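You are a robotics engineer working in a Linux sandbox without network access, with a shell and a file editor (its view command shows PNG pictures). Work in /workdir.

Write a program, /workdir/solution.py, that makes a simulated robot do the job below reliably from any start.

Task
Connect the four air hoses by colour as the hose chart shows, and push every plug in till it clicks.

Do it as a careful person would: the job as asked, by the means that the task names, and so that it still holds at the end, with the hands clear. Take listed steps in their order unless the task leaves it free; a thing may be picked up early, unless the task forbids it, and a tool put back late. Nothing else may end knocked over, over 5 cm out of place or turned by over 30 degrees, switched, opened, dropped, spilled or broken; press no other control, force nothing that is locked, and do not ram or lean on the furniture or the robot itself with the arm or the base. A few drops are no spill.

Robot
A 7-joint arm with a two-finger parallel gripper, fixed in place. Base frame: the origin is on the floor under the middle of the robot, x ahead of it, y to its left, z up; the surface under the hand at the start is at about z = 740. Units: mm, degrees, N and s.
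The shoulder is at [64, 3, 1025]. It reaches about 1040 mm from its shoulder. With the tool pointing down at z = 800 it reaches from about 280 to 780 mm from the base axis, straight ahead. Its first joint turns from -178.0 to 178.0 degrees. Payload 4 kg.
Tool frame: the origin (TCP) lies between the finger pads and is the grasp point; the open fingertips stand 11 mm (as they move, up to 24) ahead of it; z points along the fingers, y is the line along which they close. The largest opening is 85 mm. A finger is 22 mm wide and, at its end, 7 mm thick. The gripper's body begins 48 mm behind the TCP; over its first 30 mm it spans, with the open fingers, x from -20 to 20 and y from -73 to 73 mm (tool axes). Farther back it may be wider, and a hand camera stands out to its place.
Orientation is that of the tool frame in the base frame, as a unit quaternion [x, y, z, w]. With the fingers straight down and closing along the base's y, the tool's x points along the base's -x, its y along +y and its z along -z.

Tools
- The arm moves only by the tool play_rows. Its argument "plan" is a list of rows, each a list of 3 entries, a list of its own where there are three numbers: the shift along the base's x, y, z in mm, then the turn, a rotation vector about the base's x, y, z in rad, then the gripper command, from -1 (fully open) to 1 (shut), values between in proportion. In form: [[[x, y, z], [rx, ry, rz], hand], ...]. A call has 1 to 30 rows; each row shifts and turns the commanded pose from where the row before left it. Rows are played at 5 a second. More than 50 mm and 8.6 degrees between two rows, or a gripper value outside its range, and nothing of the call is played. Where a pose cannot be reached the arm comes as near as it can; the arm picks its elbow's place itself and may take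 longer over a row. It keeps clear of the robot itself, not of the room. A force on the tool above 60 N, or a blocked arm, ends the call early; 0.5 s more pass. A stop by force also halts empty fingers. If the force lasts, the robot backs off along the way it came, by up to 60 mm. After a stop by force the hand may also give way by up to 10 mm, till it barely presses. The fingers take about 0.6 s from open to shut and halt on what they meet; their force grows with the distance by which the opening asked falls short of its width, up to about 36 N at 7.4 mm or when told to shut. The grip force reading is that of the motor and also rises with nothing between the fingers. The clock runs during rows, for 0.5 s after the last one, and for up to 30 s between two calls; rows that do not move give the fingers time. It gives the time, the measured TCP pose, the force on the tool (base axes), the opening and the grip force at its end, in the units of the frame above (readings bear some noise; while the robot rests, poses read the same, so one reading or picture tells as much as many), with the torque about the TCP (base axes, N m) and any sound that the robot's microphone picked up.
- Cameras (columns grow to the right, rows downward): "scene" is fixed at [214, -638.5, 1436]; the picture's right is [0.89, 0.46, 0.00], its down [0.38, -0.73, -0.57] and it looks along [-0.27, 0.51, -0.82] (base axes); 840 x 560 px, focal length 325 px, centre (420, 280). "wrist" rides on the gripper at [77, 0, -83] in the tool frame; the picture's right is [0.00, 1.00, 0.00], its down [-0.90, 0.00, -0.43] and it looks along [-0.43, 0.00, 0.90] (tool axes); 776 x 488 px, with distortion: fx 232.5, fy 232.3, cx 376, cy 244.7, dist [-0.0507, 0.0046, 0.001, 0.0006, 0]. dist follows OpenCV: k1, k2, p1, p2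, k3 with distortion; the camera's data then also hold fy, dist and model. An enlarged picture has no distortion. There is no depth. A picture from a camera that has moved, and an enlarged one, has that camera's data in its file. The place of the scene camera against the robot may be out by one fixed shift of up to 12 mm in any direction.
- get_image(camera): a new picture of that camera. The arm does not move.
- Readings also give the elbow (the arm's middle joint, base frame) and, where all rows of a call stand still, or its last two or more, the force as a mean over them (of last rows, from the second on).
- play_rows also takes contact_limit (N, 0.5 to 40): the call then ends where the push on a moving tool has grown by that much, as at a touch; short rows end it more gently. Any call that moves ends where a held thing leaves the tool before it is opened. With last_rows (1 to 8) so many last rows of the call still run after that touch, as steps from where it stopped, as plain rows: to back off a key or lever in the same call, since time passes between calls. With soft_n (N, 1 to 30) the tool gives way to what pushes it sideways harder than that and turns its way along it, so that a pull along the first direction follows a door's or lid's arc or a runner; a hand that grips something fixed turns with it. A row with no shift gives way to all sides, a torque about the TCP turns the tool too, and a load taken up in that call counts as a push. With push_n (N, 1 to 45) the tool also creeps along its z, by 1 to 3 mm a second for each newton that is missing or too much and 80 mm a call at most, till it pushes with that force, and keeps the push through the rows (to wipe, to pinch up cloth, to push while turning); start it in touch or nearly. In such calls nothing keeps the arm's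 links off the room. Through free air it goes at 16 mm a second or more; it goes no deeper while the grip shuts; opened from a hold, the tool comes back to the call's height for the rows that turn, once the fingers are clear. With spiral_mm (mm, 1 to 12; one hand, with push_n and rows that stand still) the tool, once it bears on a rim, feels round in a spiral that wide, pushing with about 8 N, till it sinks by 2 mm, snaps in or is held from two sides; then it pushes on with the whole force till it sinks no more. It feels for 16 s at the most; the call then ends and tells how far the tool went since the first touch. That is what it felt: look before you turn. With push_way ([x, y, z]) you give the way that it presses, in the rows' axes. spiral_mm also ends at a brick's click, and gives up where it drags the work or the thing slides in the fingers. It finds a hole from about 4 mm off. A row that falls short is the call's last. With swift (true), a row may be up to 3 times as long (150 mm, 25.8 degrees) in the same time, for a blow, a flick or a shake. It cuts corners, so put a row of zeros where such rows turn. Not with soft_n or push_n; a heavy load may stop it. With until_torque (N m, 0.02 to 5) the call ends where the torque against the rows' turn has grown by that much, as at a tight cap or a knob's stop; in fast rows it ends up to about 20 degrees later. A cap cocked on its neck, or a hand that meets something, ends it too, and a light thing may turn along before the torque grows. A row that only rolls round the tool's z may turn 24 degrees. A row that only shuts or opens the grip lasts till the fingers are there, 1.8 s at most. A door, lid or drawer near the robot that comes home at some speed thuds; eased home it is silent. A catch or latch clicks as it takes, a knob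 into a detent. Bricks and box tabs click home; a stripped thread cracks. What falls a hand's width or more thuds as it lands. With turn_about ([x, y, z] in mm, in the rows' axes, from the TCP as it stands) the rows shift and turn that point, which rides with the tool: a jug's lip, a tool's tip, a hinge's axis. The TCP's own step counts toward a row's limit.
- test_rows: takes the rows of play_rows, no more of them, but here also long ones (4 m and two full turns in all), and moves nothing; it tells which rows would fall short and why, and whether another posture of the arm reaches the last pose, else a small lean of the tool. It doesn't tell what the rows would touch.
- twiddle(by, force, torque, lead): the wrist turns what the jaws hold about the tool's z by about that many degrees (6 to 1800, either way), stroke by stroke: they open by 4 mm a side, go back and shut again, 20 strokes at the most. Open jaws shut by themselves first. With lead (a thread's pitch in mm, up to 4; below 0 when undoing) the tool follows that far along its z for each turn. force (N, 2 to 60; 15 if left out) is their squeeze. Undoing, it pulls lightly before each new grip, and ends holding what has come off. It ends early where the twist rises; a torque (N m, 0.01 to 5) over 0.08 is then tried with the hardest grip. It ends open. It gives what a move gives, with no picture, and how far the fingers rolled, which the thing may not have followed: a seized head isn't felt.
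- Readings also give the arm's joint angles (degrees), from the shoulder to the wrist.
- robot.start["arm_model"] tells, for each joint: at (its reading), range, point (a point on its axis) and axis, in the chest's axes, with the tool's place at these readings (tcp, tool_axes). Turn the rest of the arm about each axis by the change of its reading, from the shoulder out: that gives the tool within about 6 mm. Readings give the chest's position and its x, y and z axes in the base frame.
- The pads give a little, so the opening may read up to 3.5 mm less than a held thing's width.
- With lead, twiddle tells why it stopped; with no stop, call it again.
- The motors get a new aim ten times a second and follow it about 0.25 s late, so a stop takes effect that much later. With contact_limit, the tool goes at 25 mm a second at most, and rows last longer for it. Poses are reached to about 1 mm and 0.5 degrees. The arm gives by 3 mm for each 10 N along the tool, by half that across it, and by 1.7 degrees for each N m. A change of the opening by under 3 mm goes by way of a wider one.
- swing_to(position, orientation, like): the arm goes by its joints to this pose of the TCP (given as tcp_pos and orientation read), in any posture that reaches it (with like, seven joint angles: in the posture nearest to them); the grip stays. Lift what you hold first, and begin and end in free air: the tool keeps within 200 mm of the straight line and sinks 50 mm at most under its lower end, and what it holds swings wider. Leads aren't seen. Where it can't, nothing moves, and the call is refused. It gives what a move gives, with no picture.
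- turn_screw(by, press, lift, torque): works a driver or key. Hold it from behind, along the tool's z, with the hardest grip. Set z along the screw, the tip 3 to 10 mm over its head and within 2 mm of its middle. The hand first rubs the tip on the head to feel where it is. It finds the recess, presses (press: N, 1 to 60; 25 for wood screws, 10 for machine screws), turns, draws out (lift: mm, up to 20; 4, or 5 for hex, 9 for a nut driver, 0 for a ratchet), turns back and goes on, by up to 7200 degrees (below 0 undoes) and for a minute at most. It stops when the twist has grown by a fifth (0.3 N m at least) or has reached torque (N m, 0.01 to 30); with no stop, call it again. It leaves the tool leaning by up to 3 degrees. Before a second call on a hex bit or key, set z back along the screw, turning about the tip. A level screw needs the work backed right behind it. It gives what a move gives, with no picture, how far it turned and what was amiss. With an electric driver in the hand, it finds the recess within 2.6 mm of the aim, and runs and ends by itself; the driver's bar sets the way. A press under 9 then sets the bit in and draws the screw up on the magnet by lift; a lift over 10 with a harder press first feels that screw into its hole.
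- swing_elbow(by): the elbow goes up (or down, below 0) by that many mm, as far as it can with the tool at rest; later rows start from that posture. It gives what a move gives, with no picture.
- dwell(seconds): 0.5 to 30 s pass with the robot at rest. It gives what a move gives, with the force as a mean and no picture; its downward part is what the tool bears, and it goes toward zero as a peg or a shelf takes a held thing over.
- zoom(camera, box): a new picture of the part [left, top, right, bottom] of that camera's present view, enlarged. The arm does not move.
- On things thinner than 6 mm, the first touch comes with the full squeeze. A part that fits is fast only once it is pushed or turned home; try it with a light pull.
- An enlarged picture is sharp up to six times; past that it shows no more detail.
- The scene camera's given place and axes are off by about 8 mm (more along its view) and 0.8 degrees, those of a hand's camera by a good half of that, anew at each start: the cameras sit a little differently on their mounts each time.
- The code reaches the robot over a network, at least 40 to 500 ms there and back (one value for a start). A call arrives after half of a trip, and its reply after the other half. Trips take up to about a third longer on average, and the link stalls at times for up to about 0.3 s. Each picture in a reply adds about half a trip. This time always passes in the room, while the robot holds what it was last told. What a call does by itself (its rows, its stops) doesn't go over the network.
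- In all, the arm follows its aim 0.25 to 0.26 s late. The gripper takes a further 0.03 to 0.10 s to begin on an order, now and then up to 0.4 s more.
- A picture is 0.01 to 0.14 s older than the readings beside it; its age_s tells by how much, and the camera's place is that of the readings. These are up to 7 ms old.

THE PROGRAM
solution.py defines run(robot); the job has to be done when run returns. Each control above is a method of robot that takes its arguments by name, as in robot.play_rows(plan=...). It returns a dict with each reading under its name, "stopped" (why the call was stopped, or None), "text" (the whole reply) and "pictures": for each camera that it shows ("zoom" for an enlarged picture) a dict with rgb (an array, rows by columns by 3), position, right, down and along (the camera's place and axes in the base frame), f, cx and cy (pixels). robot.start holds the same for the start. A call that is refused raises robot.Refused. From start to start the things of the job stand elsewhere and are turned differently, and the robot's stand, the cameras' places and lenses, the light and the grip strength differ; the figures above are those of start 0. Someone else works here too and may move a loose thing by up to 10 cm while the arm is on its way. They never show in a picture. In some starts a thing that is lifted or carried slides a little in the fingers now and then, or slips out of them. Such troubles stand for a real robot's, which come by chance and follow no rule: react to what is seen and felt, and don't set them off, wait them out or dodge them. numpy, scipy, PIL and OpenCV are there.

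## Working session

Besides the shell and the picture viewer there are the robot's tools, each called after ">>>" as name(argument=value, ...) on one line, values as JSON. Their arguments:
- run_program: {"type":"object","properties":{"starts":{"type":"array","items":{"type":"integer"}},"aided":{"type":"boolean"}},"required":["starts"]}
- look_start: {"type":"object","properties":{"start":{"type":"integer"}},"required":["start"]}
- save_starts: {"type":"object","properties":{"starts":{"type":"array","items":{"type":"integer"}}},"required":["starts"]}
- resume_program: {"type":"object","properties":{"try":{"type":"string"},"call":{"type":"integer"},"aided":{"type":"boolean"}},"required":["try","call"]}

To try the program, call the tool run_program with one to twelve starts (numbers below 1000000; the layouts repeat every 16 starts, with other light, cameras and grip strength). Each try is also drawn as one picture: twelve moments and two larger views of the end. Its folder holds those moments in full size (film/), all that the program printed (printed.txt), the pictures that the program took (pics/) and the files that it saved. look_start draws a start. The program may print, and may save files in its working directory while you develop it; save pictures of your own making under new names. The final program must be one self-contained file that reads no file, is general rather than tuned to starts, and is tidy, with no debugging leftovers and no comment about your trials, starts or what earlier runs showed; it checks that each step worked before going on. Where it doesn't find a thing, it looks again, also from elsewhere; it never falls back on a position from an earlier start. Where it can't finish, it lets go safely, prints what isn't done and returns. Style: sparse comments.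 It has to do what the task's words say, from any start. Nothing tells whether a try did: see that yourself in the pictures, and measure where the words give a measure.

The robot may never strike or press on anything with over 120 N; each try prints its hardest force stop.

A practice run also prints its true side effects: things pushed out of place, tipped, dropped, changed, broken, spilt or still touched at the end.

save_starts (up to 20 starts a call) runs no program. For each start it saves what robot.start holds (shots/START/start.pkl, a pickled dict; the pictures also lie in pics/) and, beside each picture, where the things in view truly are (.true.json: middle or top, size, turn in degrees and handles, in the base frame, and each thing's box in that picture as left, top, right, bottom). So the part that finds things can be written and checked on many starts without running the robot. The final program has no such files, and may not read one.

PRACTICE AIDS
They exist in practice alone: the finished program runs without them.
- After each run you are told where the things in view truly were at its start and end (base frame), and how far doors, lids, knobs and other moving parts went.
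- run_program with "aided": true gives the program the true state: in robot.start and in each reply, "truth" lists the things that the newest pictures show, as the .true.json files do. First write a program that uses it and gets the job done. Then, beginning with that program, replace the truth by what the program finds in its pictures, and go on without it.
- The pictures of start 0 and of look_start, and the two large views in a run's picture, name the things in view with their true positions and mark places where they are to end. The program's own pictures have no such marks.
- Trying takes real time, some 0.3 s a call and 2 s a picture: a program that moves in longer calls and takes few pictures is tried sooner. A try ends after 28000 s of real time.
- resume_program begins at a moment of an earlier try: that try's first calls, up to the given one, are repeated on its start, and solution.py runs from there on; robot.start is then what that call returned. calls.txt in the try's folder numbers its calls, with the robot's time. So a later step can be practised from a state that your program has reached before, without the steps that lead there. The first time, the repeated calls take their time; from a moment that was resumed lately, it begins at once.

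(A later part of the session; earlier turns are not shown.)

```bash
            mover.go_to_any([(Pose(flat(shoulder) + out * reach + UP * (high + 45), R), k)
                             for k, reach in enumerate((450, 490, 530))])
            for spot in yellow_spots(mover.picture(), shoulder)[:3]:
                out = unit(flat(spot - shoulder))
                for aside in (80, -40):
                    aim = spot + out * 70 + np.cross(out, UP) * aside
                    mover.look_at(aim, (370, 410), -UP + 0.1 * out, bearing(out), high)
                    corners = grid(aim, np.cross(out, UP), out, 200, 150, 100.).reshape(-1, 3)
                    found = find_ports(mover.zoom(corners, 20), aim)
                    if found:
                        return world.set_ports(*found)
        except Trouble as trouble:
            note("find_bench:", trouble)  # dbg
            continue
    raise Trouble("the valve block, the gripper and the cylinder were not found")


def study_chart(mover):
    world = mover.world
    valve = np.mean([world.ports[n] for n in VALVE], 0)
    for aside, distance in ((0, 400), (-130, 430), (130, 430), (0, 480)):
        aim = valve + world.back * 170 + UP * 70 + world.right * aside
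        try:
            mover.look_at(aim, (distance, distance - 40, distance + 40), world.back * 0.75 - UP * 0.66,
                          bearing(world.back), world.table + 290)
        except Trouble:
            continue
        view = mover.zoom(np.array([aim - world.right * 300, aim + world.right * 300]), 70)
        chart = find_chart(view, world)
        links = chart and read_chart(view, chart)
        if links:
            world.chart = chart
            return view, links
    raise Trouble("the hose chart could not be read")


def measure_ports(mover):
    world, views = mover.world, []
    rows = [np.array([world.ports[n] for n in names]) for names in (VALVE, GRIPPER + CYLINDER)]
    ahead = bearing(world.middle - mover.arm.shoulder)
    stations = [(0, 0, 0, 250), (-75, 0.4, 0, 240), (-130, 0, 0.1, 330), (75, -0.4, 0, 240), (130, 0, 0.1, 250),
                (30, 0, 0.3, 300), (-40, -0.3, 0, 300), (100, 0.3, 0, 300), (-100, 0, 0, 230)]
    for k, (yaw, sideways, onward, distance) in enumerate(stations):
        way = -UP + world.right * sideways + world.back * onward
        try:
            mover.look_at(world.middle, (distance, distance + 40, distance + 80), way, ahead + yaw)
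        except Trouble:
            continue
        mover.call("dwell", seconds=0.5)
        views += [mover.zoom(row, 28) for row in rows]
        if k >= 4:
            mover.mount, ports, good = calibrate(views, world.ports)
            if good:
                return world.set_ports(ports, world.back)
    raise Trouble("the ports could not be measured")


def survey(mover):
    """Find and measure the ports and the chart; returns what the chart asks for."""
    find_bench(mover)
    view, links = study_chart(mover)
    measure_ports(mover)
    world = mover.world
    world.chart = find_chart(view.remounted(mover.mount), world) or world.chart
    return links
E
cat > dev/debug.py <<'E'


import pickle, time, os
np.set_printoptions(precision=2, suppress=True, linewidth=220)
_log = None
_t0 = time.time()
_n = [0]
def note(*a):
    global _log
    if _log is None:
        import sys
        _log = sys.stdout if os.environ.get('OFFLINE') else open('log.txt', 'w')
    print('[%d]' % _n[0], *[round(float(x), 2) if isinstance(x, (float, np.floating)) else x for x in a], file=_log, flush=True)
def trace(control, args, r):
    _n[0] += 1
    with open('trace.txt', 'a') as f:
        a = {k: (len(v) if k == 'plan' else v) for k, v in args.items() if k not in ('position', 'orientation', 'like')}
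        ex = {k[:20]: str(v)[:70] for k, v in r.items() if k not in ('stopped', 'text', 'time_s', 'tcp_pos', 'orientation', 'contact_force', 'wrist_torque', 'width', 'gripper_force', 'joint angles', 'elbow', "joints allow a turn about the tool's z of", 'chest position', 'chest axes', 'truth', 'pictures', 'taken')}
        print(_n[0], '%.0f' % (time.time() - _t0), control, a, r.get('time_s'), r.get('tcp_pos'), r.get('contact_force'), r.get('width'), np.round(r.get('joint angles', [])).astype(int), ex, file=f)
    if r.get('truth') and r.get('pictures'):
        pickle.dump(r['truth'], open('truth%03d.pkl' % _n[0], 'wb'))
    if 'pop' in str(r.get('heard', '')) or 'thud' in str(r.get('heard', '')): note('HEARD', r['heard'])
def keep(name, obj):
    pickle.dump(obj, open('%s_%03d.pkl' % (name, _n[0]), 'wb'))
E
cat > dev/build.py <<'E'
import sys,glob,re
# build.py final | dev [extra files]
mode=sys.argv[1]
src=''.join(open(f).read() for f in sorted(glob.glob('/workdir/src/*.py')))
if mode=='final':
    src=''.join(l for l in src.splitlines(True) if not l.rstrip().endswith('# dbg'))
    src=re.sub(r'except Trouble as trouble:\n(\s+)(continue|pass)',r'except Trouble:\n\1\2',src)
    open('/workdir/solution.py','w').write(src)
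else:
    src+=open('/workdir/dev/debug.py').read()
    open('/workdir/dev/sol.py','w').write(src)
    for f in sys.argv[2:]: src+='\n\n'+open(f).read()
    open('/workdir/solution.py','w').write(src)
compile(src,'solution.py','exec')
E
cat > dev/run_survey.py <<'E'
def run(robot):
    m=Mover(robot);m.grip(28)
    note(survey(m))
    w=m.world
    keep('world',dict(ports=w.ports,back=w.back,chart=w.chart,mount=m.mount))
    T=robot.start['truth']
    for cols,side in ((('red','blue'),-1),(('green','black'),1)):
        aim=w.middle+w.right*side*250-UP*50
        m.look_at(aim,(390,430),floor=1030)
        out={'wide':m.picture()}
        P={c:np.array([t['centre'] for t in T if t['name']==c+' hose plug']) for c in cols}
        for c in cols:
            if len(P[c]):out[c+'0']=m.zoom(P[c],35)
        m.look_at(aim,(390,430),-UP+w.back*0.35,floor=1030)
        out['wide1']=m.picture()
        for c in cols:
            if len(P[c]):out[c+'1']=m.zoom(P[c],35)
        keep('side',({k:(v.picture,v.hand) for k,v in out.items()},P))
E
python3 dev/build.py dev dev/run_survey.py; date
```

```text
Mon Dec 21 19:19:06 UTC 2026
```

>>> run_program(starts=[0,1], aided=true)

```text
start 0: the program crashed; ended at 100 s after 46 calls; force stops 0; side effects: none; picture: runs/010_start0/film.png
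truly, at the start (base frame, mm): blue air hose middle [580.0, -82.0, 743.0]; blue hose plug middle [516.0, -185.0, 747.0], turned 56.0 degrees; blue hose plug middle [558.0, -201.0, 747.0], turned 77.0 degrees; red air hose middle [586.0, -14.0, 744.0]; red hose plug middle [480.0, -72.0, 747.0], turned 113.0 degrees; red hose plug middle [509.0, -107.0, 747.0], turned -156.0 degrees; green air hose middle [99.0, -559.0, 743.0]; green hose plug middle [89.0, -439.0, 747.0], turned 92.0 degrees; green hose plug middle [133.0, -444.0, 747.0], turned 29.0 degrees; black air hose middle [150.0, -646.0, 752.0]; black hose plug middle [185.0, -531.0, 747.0], turned 160.0 degrees; black hose plug middle [217.0, -548.0, 747.0], turned 151.0 degrees
truly, at the end (base frame, mm): blue air hose middle [580.0, -82.0, 743.0]; blue hose plug middle [516.0, -185.0, 747.0], turned 56.0 degrees; blue hose plug middle [558.0, -201.0, 747.0], turned 77.0 degrees; red air hose middle [586.0, -14.0, 744.0]; red hose plug middle [480.0, -72.0, 747.0], turned 113.0 degrees; red hose plug middle [509.0, -107.0, 747.0], turned -156.0 degrees; green air hose middle [99.0, -559.0, 743.0]; green hose plug middle [89.0, -439.0, 747.0], turned 92.0 degrees; green hose plug middle [133.0, -444.0, 747.0], turned 29.0 degrees; black air hose middle [150.0, -646.0, 752.0]; black hose plug middle [185.0, -531.0, 747.0], turned 160.0 degrees; black hose plug middle [217.0, -548.0, 747.0], turned 151.0 degrees; hose chart middle [581.0, -562.0, 873.0], turned -121.0 degrees
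Traceback (most recent call last):
  File "solution.py", line 899, in run
    note(survey(m))
         ~~~~~~^^^
  File "solution.py", line 865, in survey
    find_bench(mover)
    ~~~~~~~~~~^^^^^^^
  File "solution.py", line 820, in find_bench
    raise Trouble("the valve block, the gripper and the cylinder were not found")
<run_path>.Trouble: the valve block, the gripper and the cylinder were not found

start 1: the program ran to its end; ended at 80 s after 51 calls; force stops 0; side effects: none; picture: runs/010_start1/film.png
truly, at the start (base frame, mm): blue air hose middle [546.0, -340.0, 743.0]; blue hose plug middle [431.0, -376.0, 747.0], turned 28.0 degrees; blue hose plug middle [452.0, -416.0, 747.0], turned 28.0 degrees; red air hose middle [513.0, -196.0, 743.0]; red hose plug middle [464.0, -305.0, 747.0], turned 112.0 degrees; red hose plug middle [497.0, -315.0, 747.0], turned 58.0 degrees; green air hose middle [248.0, -724.0, 743.0]; green hose plug middle [247.0, -604.0, 747.0], turned -1.0 degrees; green hose plug middle [292.0, -612.0, 747.0], turned -100.0 degrees; black air hose middle [75.0, -696.0, 743.0]; black hose plug middle [184.0, -644.0, 747.0], turned -50.0 degrees; black hose plug middle [195.0, -688.0, 747.0], turned 80.0 degrees
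truly, at the end (base frame, mm): blue air hose middle [546.0, -340.0, 743.0]; blue hose plug middle [431.0, -376.0, 747.0], turned 28.0 degrees; blue hose plug middle [452.0, -416.0, 747.0], turned 28.0 degrees; red air hose middle [513.0, -196.0, 743.0]; red hose plug middle [464.0, -305.0, 747.0], turned 112.0 degrees; red hose plug middle [497.0, -315.0, 747.0], turned 58.0 degrees; green air hose middle [248.0, -724.0, 743.0]; green hose plug middle [247.0, -604.0, 747.0], turned -1.0 degrees; green hose plug middle [292.0, -612.0, 747.0], turned -100.0 degrees; black air hose middle [75.0, -696.0, 743.0]; black hose plug middle [184.0, -644.0, 747.0], turned -50.0 degrees; black hose plug middle [195.0, -688.0, 747.0], turned 80.0 degrees
```

```bash
cd /workdir && ls && wc -l src/*.py dev/*.py && cat src/a_core.py
```

```text
dev
pics
runs
shots
solution.py
src
start0
  328 src/a_core.py
  225 src/b_move.py
  317 src/c_survey.py
   35 dev/base.py
   14 dev/build.py
   24 dev/debug.py
   46 dev/ex.py
   35 dev/geo.py
   73 dev/kin.py
   11 dev/mont.py
   18 dev/run_survey.py
  894 dev/sol.py
   30 dev/t1.py
   55 dev/t2.py
    9 dev/tile.py
 2114 total
"""Connect four air hoses as the hose chart shows and click every plug home."""
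import itertools
from collections import namedtuple

import cv2
import numpy as np
from PIL import Image, ImageDraw, ImageFont
from scipy import ndimage
from scipy.optimize import least_squares, linear_sum_assignment
from scipy.spatial import cKDTree
from scipy.spatial.transform import Rotation as Rot

UP = np.array([0., 0., 1.])
COLOURS = ("red", "green", "blue", "black")
VALVE, GRIPPER, CYLINDER = "1234", "AB", "CD"

# Sizes of the parts in mm. A plug's place is the middle of its hexagon.
TABLE_GUESS = 740.
PORT_HEIGHT, BLOCK_HEIGHT, PORT_PITCH, LABEL_OFFSET = 57., 42.5, 60., 25.
HEX_FLAT, HEX_CORNER, HEX_HALF = 7., 8.08, 12.
NOSE_RADIUS, NOSE_END, FERRULE_RADIUS, FERRULE_END = 4., 24., 4.5, -22.
CHART_WIDTH, CHART_HEIGHT, CHART_LEAN = 420., 305., np.radians(29)
CHART_CIRCLES = np.array([[x, 214.] for x in (-102, -34, 34, 102)]
                         + [[x, 74.] for x in (-142, -74, 68, 136)])
# Boxes round the middle of a block's ports: left, right, front, back, height.
BLOCK_BOXES = {
    VALVE: [(-119, 119, -36, 22, 43), (-112, 112, 20, 52, 40), (-146, 146, -35, 28, 5)],
    GRIPPER: [(-55, 55, -41, 20, 43), (-42, 42, -88, -40, 34), (-71, 71, -35, 27, 5)],
    CYLINDER: [(-47, 47, -34, 20, 43), (46, 77, -12, 8, 32), (-47, 47, -46, 38, 5)],
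}
FINGER_TIP, FINGER_HALF = 24., 11.
CAMERA = np.array([77., 0., -83.])
CAMERA_AIM = np.array([-0.32, 0., 0.947])

Pose = namedtuple("Pose", "p R")
Plug = namedtuple("Plug", "centre axis roll score", defaults=(0., 0.))


class Trouble(Exception):
    """A step did not work out."""


def unit(v):
    v = np.asarray(v, float)
    return v / np.maximum(np.linalg.norm(v, axis=-1, keepdims=True), 1e-9)


def dist(a, b):
    return np.linalg.norm(np.subtract(a, b), axis=-1)


def flat(v):
    return np.asarray(v, float) * [1, 1, 0]


def heading(deg):
    a = np.radians(deg)
    return np.stack([np.cos(a), np.sin(a), np.zeros_like(a)], -1)


def bearing(v):
    return np.degrees(np.arctan2(v[..., 1], v[..., 0]))


def wrap(deg):
    return (deg + 180) % 360 - 180


def angle_between(a, b):
    return np.degrees(np.arccos(np.clip(np.sum(unit(a) * unit(b), -1), -1, 1)))


def ramp(x, low, high):
    return np.clip((x - low) / (high - low), 0, 1)


def frame(z, x):
    z = unit(z)
    x = unit(x - z * (z @ x))
    return np.column_stack([x, np.cross(z, x), z])


def turn(axis, deg):
    return Rot.from_rotvec(unit(axis) * np.radians(deg)).as_matrix()


def plane_turn(angle, i, j):
    m = np.zeros(np.shape(angle) + (3, 3))
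    m[..., 3 - i - j, 3 - i - j] = 1
    m[..., i, i] = m[..., j, j] = np.cos(angle)
    m[..., j, i], m[..., i, j] = np.sin(angle), -np.sin(angle)
    return m


def rz(angle):
    return plane_turn(angle, 0, 1)


def ry(angle):
    return plane_turn(angle, 2, 0)


def rotation_between(Ra, Rb):
    return Rot.from_matrix(Rb @ Ra.T).as_rotvec()


def between(a, b, step=35., degrees=10.):
    """Poses on the straight way from a (left out) to b."""
    w = rotation_between(a.R, b.R)
    n = int(max(dist(a.p, b.p) / step, np.degrees(np.linalg.norm(w)) / degrees)) + 1
    return [Pose(a.p + (b.p - a.p) * t, Rot.from_rotvec(w * t).as_matrix() @ a.R)
            for t in np.arange(1, n + 1) / n]


def shifted(pose, by):
    return Pose(pose.p + by, pose.R)


def sample(image, uv):
    uv = np.clip(uv, -1e4, 1e4).astype(np.float32)
    return cv2.remap(image, uv[..., 0], uv[..., 1], cv2.INTER_LINEAR)


def grid(origin, right, up, half_w, half_h, step):
    """Points of a plane, laid out as a picture."""
    a = np.arange(-half_w, half_w + step / 2, step)[None, :, None]
    b = np.arange(half_h, -half_h - step / 2, -step)[:, None, None]
    return origin + a * right + b * up


class View:
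    """A picture with its camera; `mount` corrects how the camera sits on the hand."""

    def __init__(self, picture, hand=None, mount=np.zeros(6)):
        self.picture, self.hand, self.rgb = picture, hand, picture["rgb"]
        axes = np.column_stack([picture[k] for k in ("right", "down", "along")])
        self.pos = picture["position"] + axes @ mount[:3]
        self.axes = axes @ Rot.from_rotvec(mount[3:]).as_matrix()
        self.f = np.array([picture["f"], picture.get("fy", picture["f"])])
        self.centre = np.array([picture["cx"], picture["cy"]])
        self.dist = picture.get("dist")

    def remounted(self, mount):
        return View(self.picture, self.hand, mount)

    def depth(self, points):
        return (points - self.pos) @ self.axes[:, 2]

    def scale(self, points):
        return self.f[0] / np.maximum(self.depth(points), 1)

    def project(self, points):
        c = (points - self.pos) @ self.axes
        xy = c[..., :2] / np.maximum(c[..., 2:], 1e-3)
        if self.dist is not None:
            k1, k2, p1, p2, k3 = self.dist
            x, y = xy[..., 0], xy[..., 1]
            r = np.minimum(x * x + y * y, 9)
            xy = np.stack([x * k + 2 * p1 * x * y + p2 * (r + 2 * x * x),
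                           y * k + 2 * p2 * x * y + p1 * (r + 2 * y * y)], -1)
        return xy * self.f + self.centre

    def cut(self, points):
        return sample(self.rgb, self.project(points))

    def unhidden(self, *spheres):
        """Mask of the pixels that neither the hand nor the given spheres cover."""
        mask = np.ones(self.rgb.shape[:2], np.uint8)
        for balls in (self.hand,) + spheres:
            if balls is None:
                continue
            c = (balls[:, :3] - self.pos) @ self.axes
            keep = (c[:, 2] > balls[:, 3]) & (c[:, 2] > 0.4 * np.linalg.norm(c, axis=1))
            balls = balls[keep]
            for uv, r in zip(self.project(balls[:, :3]), self.scale(balls[:, :3]) * balls[:, 3]):
                cv2.circle(mask, (int(uv[0]), int(uv[1])), int(1.15 * r + 1), 0, -1)
        return mask

    def sees(self, points, *spheres):
        return sample(self.unhidden(*spheres), self.project(points)) > 0


class Arm:
    """The arm as shoulder, elbow and wrist; exact enough to choose postures."""

    SWIVELS = np.arange(-90, 91, 10.)

    def __init__(self, start):
        model = start["arm_model"]
        points = np.array(model["point"]) + start["chest position"]
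        self.shoulder = np.array([points[0, 0], points[0, 1], points[1, 2]])
        self.upper, self.fore = dist(points[3], points[1]), dist(points[5], points[3])
        self.hand = dist(model["tcp"], model["point"][5])
        self.low, self.high = np.array(model["range"]).T
        self.low[3] = 16

    def forward(self, q):
        q = np.radians(q)
        a = rz(q[..., 0]) @ ry(q[..., 1])
        b = a @ rz(-q[..., 2]) @ ry(q[..., 3])
        c = b @ rz(-q[..., 4]) @ ry(q[..., 5]) @ rz(np.pi - q[..., 6])
        elbow = self.shoulder + self.upper * a[..., 2]
        wrist = elbow + self.fore * b[..., 2]
        return Pose(wrist + self.hand * c[..., 2], c), elbow, wrist

    def inverse(self, pose):
        """Postures that reach the pose, and how awkward each is."""
        d = pose.p - self.hand * pose.R[:, 2] - self.shoulder
        span = np.linalg.norm(d)
        bend = (span ** 2 - self.upper ** 2 - self.fore ** 2) / (2 * self.upper * self.fore)
        if abs(bend) >= 1:
            return np.zeros((0, 7)), np.zeros(0)
        d = d / span
        side = unit(np.cross(UP, d))
        swivel = np.radians(self.SWIVELS)[:, None]
        out = np.cos(swivel) * np.cross(d, side) + np.sin(swivel) * side
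        c = (span ** 2 + self.upper ** 2 - self.fore ** 2) / (2 * span * self.upper)
        u = c * d + np.sqrt(1 - c * c) * out
        q1, q2 = np.arctan2(u[:, 1], u[:, 0]), np.arccos(u[:, 2])
        a = rz(q1) @ ry(q2)
        f = np.einsum("nij,ni->nj", a, span * d - self.upper * u)
        q3, q4 = -np.arctan2(f[:, 1], f[:, 0]), np.full(len(u), np.arccos(bend))
        m = (a @ rz(-q3) @ ry(q4)).transpose(0, 2, 1) @ pose.R
        q5, q6 = -np.arctan2(m[:, 1, 2], m[:, 0, 2]), np.arccos(np.clip(m[:, 2, 2], -1, 1))
        q7 = np.pi - np.arctan2(m[:, 2, 1], -m[:, 2, 0])
        q = np.degrees(np.column_stack([q1, q2, q3, q4, q5, q6, q7]))
        q = wrap(np.vstack([q, q * [1, 1, 1, 1, 1, -1, 1] + [0, 0, 0, 0, 180, 0, 180]]))
        slack = np.minimum(q - self.low, self.high - q).min(1)
        cost = ((np.tile(self.SWIVELS, 2) / 55) ** 2 + 2 * ramp(slack, 22, 5)
                + 2 * ramp(abs(q[:, 5]), 25, 5) + 2 * ramp(abs(q[:, 2]), 90, 130))
        return q[slack > 5], cost[slack > 5]

    def links(self, q):
        _, elbow, wrist = self.forward(q)
        parts = [self.shoulder + (elbow - self.shoulder) * t for t in (0.7, 1)]
        parts += [elbow + (wrist - elbow) * t for t in (0.25, 0.5, 0.75)]
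        centres = np.stack(parts, -2)
        return np.concatenate([centres, np.full(centres.shape[:-1] + (1,), 58.)], -1)


N_TIPS = 24


def hand_model(width):
    """Spheres (x, y, z, radius) in the tool frame; the first N_TIPS are the pads."""
    y = width / 2
    balls = [(x, s * (y + 3.5), z, 3.5)
             for s in (-1, 1) for x in (-7.5, 0, 7.5) for z in (20.5, 12, 3, -7)]
    for s in (-1, 1):
        balls += [(0, s * (y + 8), 6, 8), (0, s * (y + 10), -6, 10), (0, s * (y + 8), -24, 18),
                  (0, s * (y + 24), -24, 14), (0, s * (0.55 * y + 40), -44, 16),
                  (0, s * (0.25 * y + 51), -66, 16), (0, s * 24, -46, 19), (0, s * 26, -78, 22),
                  (-42, s * 12, -95, 15), (-42, s * 12, -112, 15),
                  (81, s * 9, -96, 19), (61, s * 30, -153, 19)]
    balls += [(0, 0, -66, 21), (52, 0, -113, 9), (61, 0, -153, 19), (0, 0, -122, 40),
              (0, 0, -165, 41), (0, 0, -210, 41), (0, 0, -255, 46), (0, 0, -310, 54)]
    return np.array(balls, float)


def plug_model(centre, axis):
    return np.array([[*(centre + s * axis), r]
                     for s, r in ((20, 4.5), (7, 8.3), (0, 8.3), (-7, 8.3), (-18, 5))])


def placed(balls, pose):
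    centres = np.einsum("...ij,nj->...ni", pose.R, balls[:, :3]) + pose.p[..., None, :]
    return np.concatenate([centres, np.broadcast_to(balls[:, 3:], centres.shape[:-1] + (1,))], -1)


def stacked(poses):
    return Pose(np.array([q.p for q in poses]), np.array([q.R for q in poses]))


class World:
    """What is known of the bench, for keeping clear of it."""

    def __init__(self, shoulder):
        self.shoulder, self.table = shoulder, TABLE_GUESS
        self.ports, self.seated, self.boxes = {}, {}, []
        self.chart = self.middle = self.right = self.back = self.hoses = None

    def set_ports(self, ports, back):
        self.ports = ports
        self.middle = np.mean(list(ports.values()), 0)
        self.table = self.middle[2] - PORT_HEIGHT
        self.back, self.right = back, np.cross(back, UP)
        self.boxes = []
        for names, boxes in BLOCK_BOXES.items():
            row = np.array([ports[n] for n in names])
            right = unit(flat(row[-1] - row[0]))
            axes = frame(UP, right * np.sign(right @ self.right))
            foot = row.mean(0) - PORT_HEIGHT * UP
            for x0, x1, y0, y1, h in boxes:
                self.boxes.append((foot + axes @ [(x0 + x1) / 2, (y0 + y1) / 2, h / 2], axes,
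                                   np.array([x1 - x0, y1 - y0, h]) / 2))

    def chart_boxes(self):
        if self.chart is None:
            return []
        foot, right, up = self.chart
        axes, back = frame(up, right), np.cross(UP, right)
        return [(foot + up * CHART_HEIGHT / 2, axes, np.array([CHART_WIDTH / 2 + 8, 9, CHART_HEIGHT / 2 + 8])),
                (foot + back * 115 + UP * 30, frame(UP, right), np.array([CHART_WIDTH / 2 + 8, 85, 30]))]

    def gap(self, balls, table=True, skip=None):
        """Distance of each sphere from the hard things, but for the port `skip`."""
        p = balls[..., :3]
        d = p[..., 2] - self.table if table else np.full(p.shape[:-1], 1e3)
        for centre, axes, half in self.boxes + self.chart_boxes():
            e = abs((p - centre) @ axes) - half
            d = np.minimum(d, np.linalg.norm(np.maximum(e, 0), axis=-1) + np.minimum(e.max(-1), 0))
        posts = [(self.shoulder + 60 * UP, 70.)]
        posts += [(top + UP * (40 if name in self.seated else 0), 9.5)
                  for name, top in self.ports.items() if name != skip]
        for top, radius in posts:
            out = np.hypot(p[..., 0] - top[0], p[..., 1] - top[1]) - radius
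            over = p[..., 2] - top[2]
            d = np.minimum(d, np.hypot(np.maximum(out, 0), np.maximum(over, 0)))
        return d - balls[..., 3]

    def hose_gap(self, balls):
        if self.hoses is None:
            return np.full(balls.shape[:-1], 1e3)
        return np.minimum(self.hoses.query(balls[..., :3], distance_upper_bound=120)[0], 120) - balls[..., 3]

    def set_hoses(self, points):
        self.hoses = cKDTree(points) if len(points) else None
```

```bash
cd /workdir && cat src/b_move.py
```

```text
class Mover:
    """Moves the arm, works the fingers and takes pictures."""

    def __init__(self, robot):
        self.robot, self.state = robot, robot.start
        self.arm = Arm(robot.start)
        self.world = World(self.arm.shoulder)
        self.opening = robot.start["width"]
        self.mount = np.zeros(6)
        self.sounds = []
        self.lens = robot.start["pictures"]["wrist"]

    @property
    def pose(self):
        return Pose(np.array(self.state["tcp_pos"]), Rot.from_quat(self.state["orientation"]).as_matrix())

    @property
    def joints(self):
        return np.array(self.state["joint angles"])

    @property
    def width(self):
        return self.state["width"]

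    def call(self, control, **arguments):
        try:
            reply = getattr(self.robot, control)(**arguments)
        except self.robot.Refused as refusal:
            raise Trouble(f"{control} was refused: {refusal}") from None
        if "heard" in reply:
            self.sounds.append(str(reply["heard"]))
        if "tcp_pos" in reply:
            self.state = reply
        trace(control, arguments, reply)  # dbg
        return reply

    def row(self, shift=(0, 0, 0), rotation=(0, 0, 0)):
        return [[float(v) for v in shift], [float(v) for v in rotation],
                float(np.clip(1 - 2 * self.opening / 85, -1, 1))]

    def grip(self, opening):
        self.opening = opening
        self.call("play_rows", plan=[self.row()] * 2)

    def glide(self, poses, limit=None, step=40.):
        """Go straight from pose to pose; false if something stopped the arm."""
        rows, last = [], self.pose
        for goal in poses:
            for pose in between(last, goal, step, 7.):
                rows.append(self.row(pose.p - last.p, rotation_between(last.R, pose.R)))
                last = pose
        options = {} if limit is None else {"contact_limit": limit}
        for i in range(0, len(rows), 30):
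            reply = self.call("play_rows", plan=rows[i:i + 30], **options)
            if reply["stopped"] or "out of reach" in reply["text"]:
                return False
        return True

    def trim(self, pose, tolerance=0.5, limit=None):
        for _ in range(4):
            error = np.linalg.norm(rotation_between(self.pose.R, pose.R))
            if dist(self.pose.p, pose.p) < tolerance and error < 0.012:
                break
            if not self.glide([pose], limit):
                return False
        return True

    def swing(self, pose, q):
        reply = self.call("swing_to", position=[float(v) for v in pose.p], like=[float(v) for v in q],
                          orientation=[float(v) for v in Rot.from_matrix(pose.R).as_quat()])
        if reply["stopped"]:
            raise Trouble(f"the arm was stopped: {reply['stopped']}")

    def postures(self, pose):
        q, cost = self.arm.inverse(pose)
        if len(q):
            links = self.arm.links(q)
            keep = self.world.gap(links).min(1) > 15
            keep &= (links[:, 1, :3] - self.arm.shoulder) @ unit(flat(pose.p - self.arm.shoulder)) > -60
            q, cost = q[keep], cost[keep]
        return q, cost

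    def track(self, poses, start, pull=1.):
        """The cheapest smooth run of postures along the poses, with its cost; None if there is none."""
        layers, total = [], None
        for pose in poses:
            q, cost = self.postures(pose)
            if not len(q):
                return None
            if total is None:
                total, parent = cost + pull * abs(q - start).max(1) / 60, None
            else:
                change = q[:, None] - layers[-1][0]
                steps = total + (change ** 2).sum(2) / 1500 + 1e4 * (abs(change).max(2) > 38)
                total, parent = steps.min(1) + cost * 4 / len(poses), steps.argmin(1)
            layers.append((q, parent))
            if total.min() >= 1e4:
                return None
        i, run = total.argmin(), []
        for q, parent in reversed(layers):
            run.append(q[i])
            i = None if parent is None else parent[i]
        return run[::-1], total.min()

    def follow(self, poses, run, limit):
        """Glide along tracked poses, putting the elbow back where it strays from the plan."""
        for i in range(0, len(poses), 4):
            j = min(i + 4, len(poses))
            if not self.glide(poses[i:j], limit):
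                return False
            if j < len(poses) and abs(self.joints - run[j - 1]).max() > 25:
                if self.swing_margin(self.joints, run[j - 1], hoses=False) > 0:
                    self.swing(poses[j - 1], run[j - 1])
        return True

    def swing_margin(self, a, b, hoses=True):
        """How much room is to spare when the joints go evenly from a to b."""
        q = np.linspace(a, b, int(abs(b - a).max() / 3) + 2)
        pose = self.arm.forward(q)[0]
        hand = placed(hand_model(self.width), pose)
        balls = np.concatenate([hand, self.arm.links(q)], 1)
        room = self.world.gap(balls).min(1)
        if hoses:
            room = np.minimum(room, self.world.hose_gap(balls).min(1) + 8)
        if self.world.chart is None:
            room = np.minimum(room, (hand[..., 2] - hand[..., 3]).min(1) - self.world.table - 245)
        moved = np.minimum(dist(pose.p, pose.p[0]), dist(pose.p, pose.p[-1]))
        need = np.minimum(min(room[0], room[-1]) - 4 + 0.15 * moved, 28)
        return (room - need).min()

    def route(self, goal, q):
        """Postures by way of which the arm gets to q through free air."""
        def raised(pose, near, height):
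            if height == 0:
                return [near]
            for inward in (0, 70, 140):
                pull = unit(flat(self.arm.shoulder - pose.p))
                options, cost = self.postures(shifted(pose, UP * height + pull * inward))
                if len(options):
                    return [near, options[(abs(options - near).max(1) / 25 + cost).argmin()]]
            return None

        best, heights = None, (0, 70, 150, 260)
        for h0, h1 in sorted(itertools.product(heights, heights), key=sum):
            out, back = raised(self.pose, self.joints, h0), raised(goal, q, h1)
            if out is None or back is None:
                continue
            way = out + back[::-1]
            legs = list(zip(way, way[1:]))
            margin = min(self.swing_margin(a, b) for a, b in legs)
            if margin > 0:
                return way
            if min(self.swing_margin(a, b, hoses=False) for a, b in legs) > 0:
                if best is None or margin > best[0]:
                    best = margin, way
        if best is None:
            raise Trouble("no free way for the arm")
        return best[1]

    def travel(self, goal, q):
        way = self.route(goal, q)
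        stops = []
        for a, b in zip(way, way[1:]):
            stops += list(np.linspace(a, b, int(abs(b - a).max() / 75) + 2)[1:])
        for stop in stops[:-1]:
            self.swing(self.arm.forward(stop)[0], stop)
        self.swing(goal, q)

    def go_to_any(self, choices):
        """Travel to the handiest of the (pose, cost) choices that has room."""
        ranked = []
        for pose, extra in choices:
            q, cost = self.postures(pose)
            if not len(q):
                continue
            hand = placed(hand_model(self.width), pose)
            if self.world.gap(hand).min() < 35 or self.world.hose_gap(hand).min() < 25:
                continue
            cost = cost + extra + abs(q - self.joints).max(1) / 45
            ranked.append((cost.min(), pose, q[cost.argmin()]))
        for _, pose, q in sorted(ranked, key=lambda r: r[0])[:8]:
            try:
                return self.travel(pose, q)
            except Trouble as trouble:
                note("travel:", trouble)  # dbg
                continue
        raise Trouble("no free place to look from")

    def look_at(self, target, distances, way=-UP, facing=None, floor=0.):
        """Put the camera where it sees the target along `way`, the fingers above `floor`."""
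        choices = []
        for k, distance in enumerate(distances):
            for lean, side in [(0, 0)] + [(12, s) for s in range(0, 360, 90)]:
                sight = turn(heading(side), lean) @ unit(way)
                for yaw in range(0, 360, 20):
                    R = frame(sight, heading(yaw)) @ frame(CAMERA_AIM, np.array([1., 0, 0])).T
                    pose = Pose(target - sight * distance - R @ CAMERA, R)
                    wrong = 0 if facing is None else abs(wrap(yaw - facing)) / 12
                    if pose.p[2] >= floor and wrong < 4:
                        choices.append((pose, 1.5 * k + lean / 10 + wrong))
        self.go_to_any(choices)

    def view(self, reply):
        picture = next(iter(reply["pictures"].values()))
        return View(picture, placed(hand_model(self.width), self.pose), self.mount)

    def picture(self):
        return self.view(self.call("get_image", camera="wrist"))

    def zoom(self, points, margin):
        """An enlarged picture of the points with `margin` mm round them."""
        start = Pose(np.array(self.robot.start["tcp_pos"]),
                     Rot.from_quat(self.robot.start["orientation"]).as_matrix())
        points = np.atleast_2d(points)
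        then = (points - self.pose.p) @ self.pose.R @ start.R.T + start.p
        lens = View(self.lens, None, self.mount)
        uv, pad = lens.project(then), margin * lens.scale(then)[:, None]
        size = np.array(lens.rgb.shape[1::-1])
        low, high = np.clip((uv - pad).min(0), 0, size), np.clip((uv + pad).max(0), 0, size)
        half = size / 2 * np.clip(((high - low) / size).max(), 1 / 6.5, 1)
        middle = np.clip((low + high) / 2, half, size - half)
        box = [int(v) for v in np.r_[middle - half, middle + half]]
        return self.view(self.call("zoom", camera="wrist", box=box))
```

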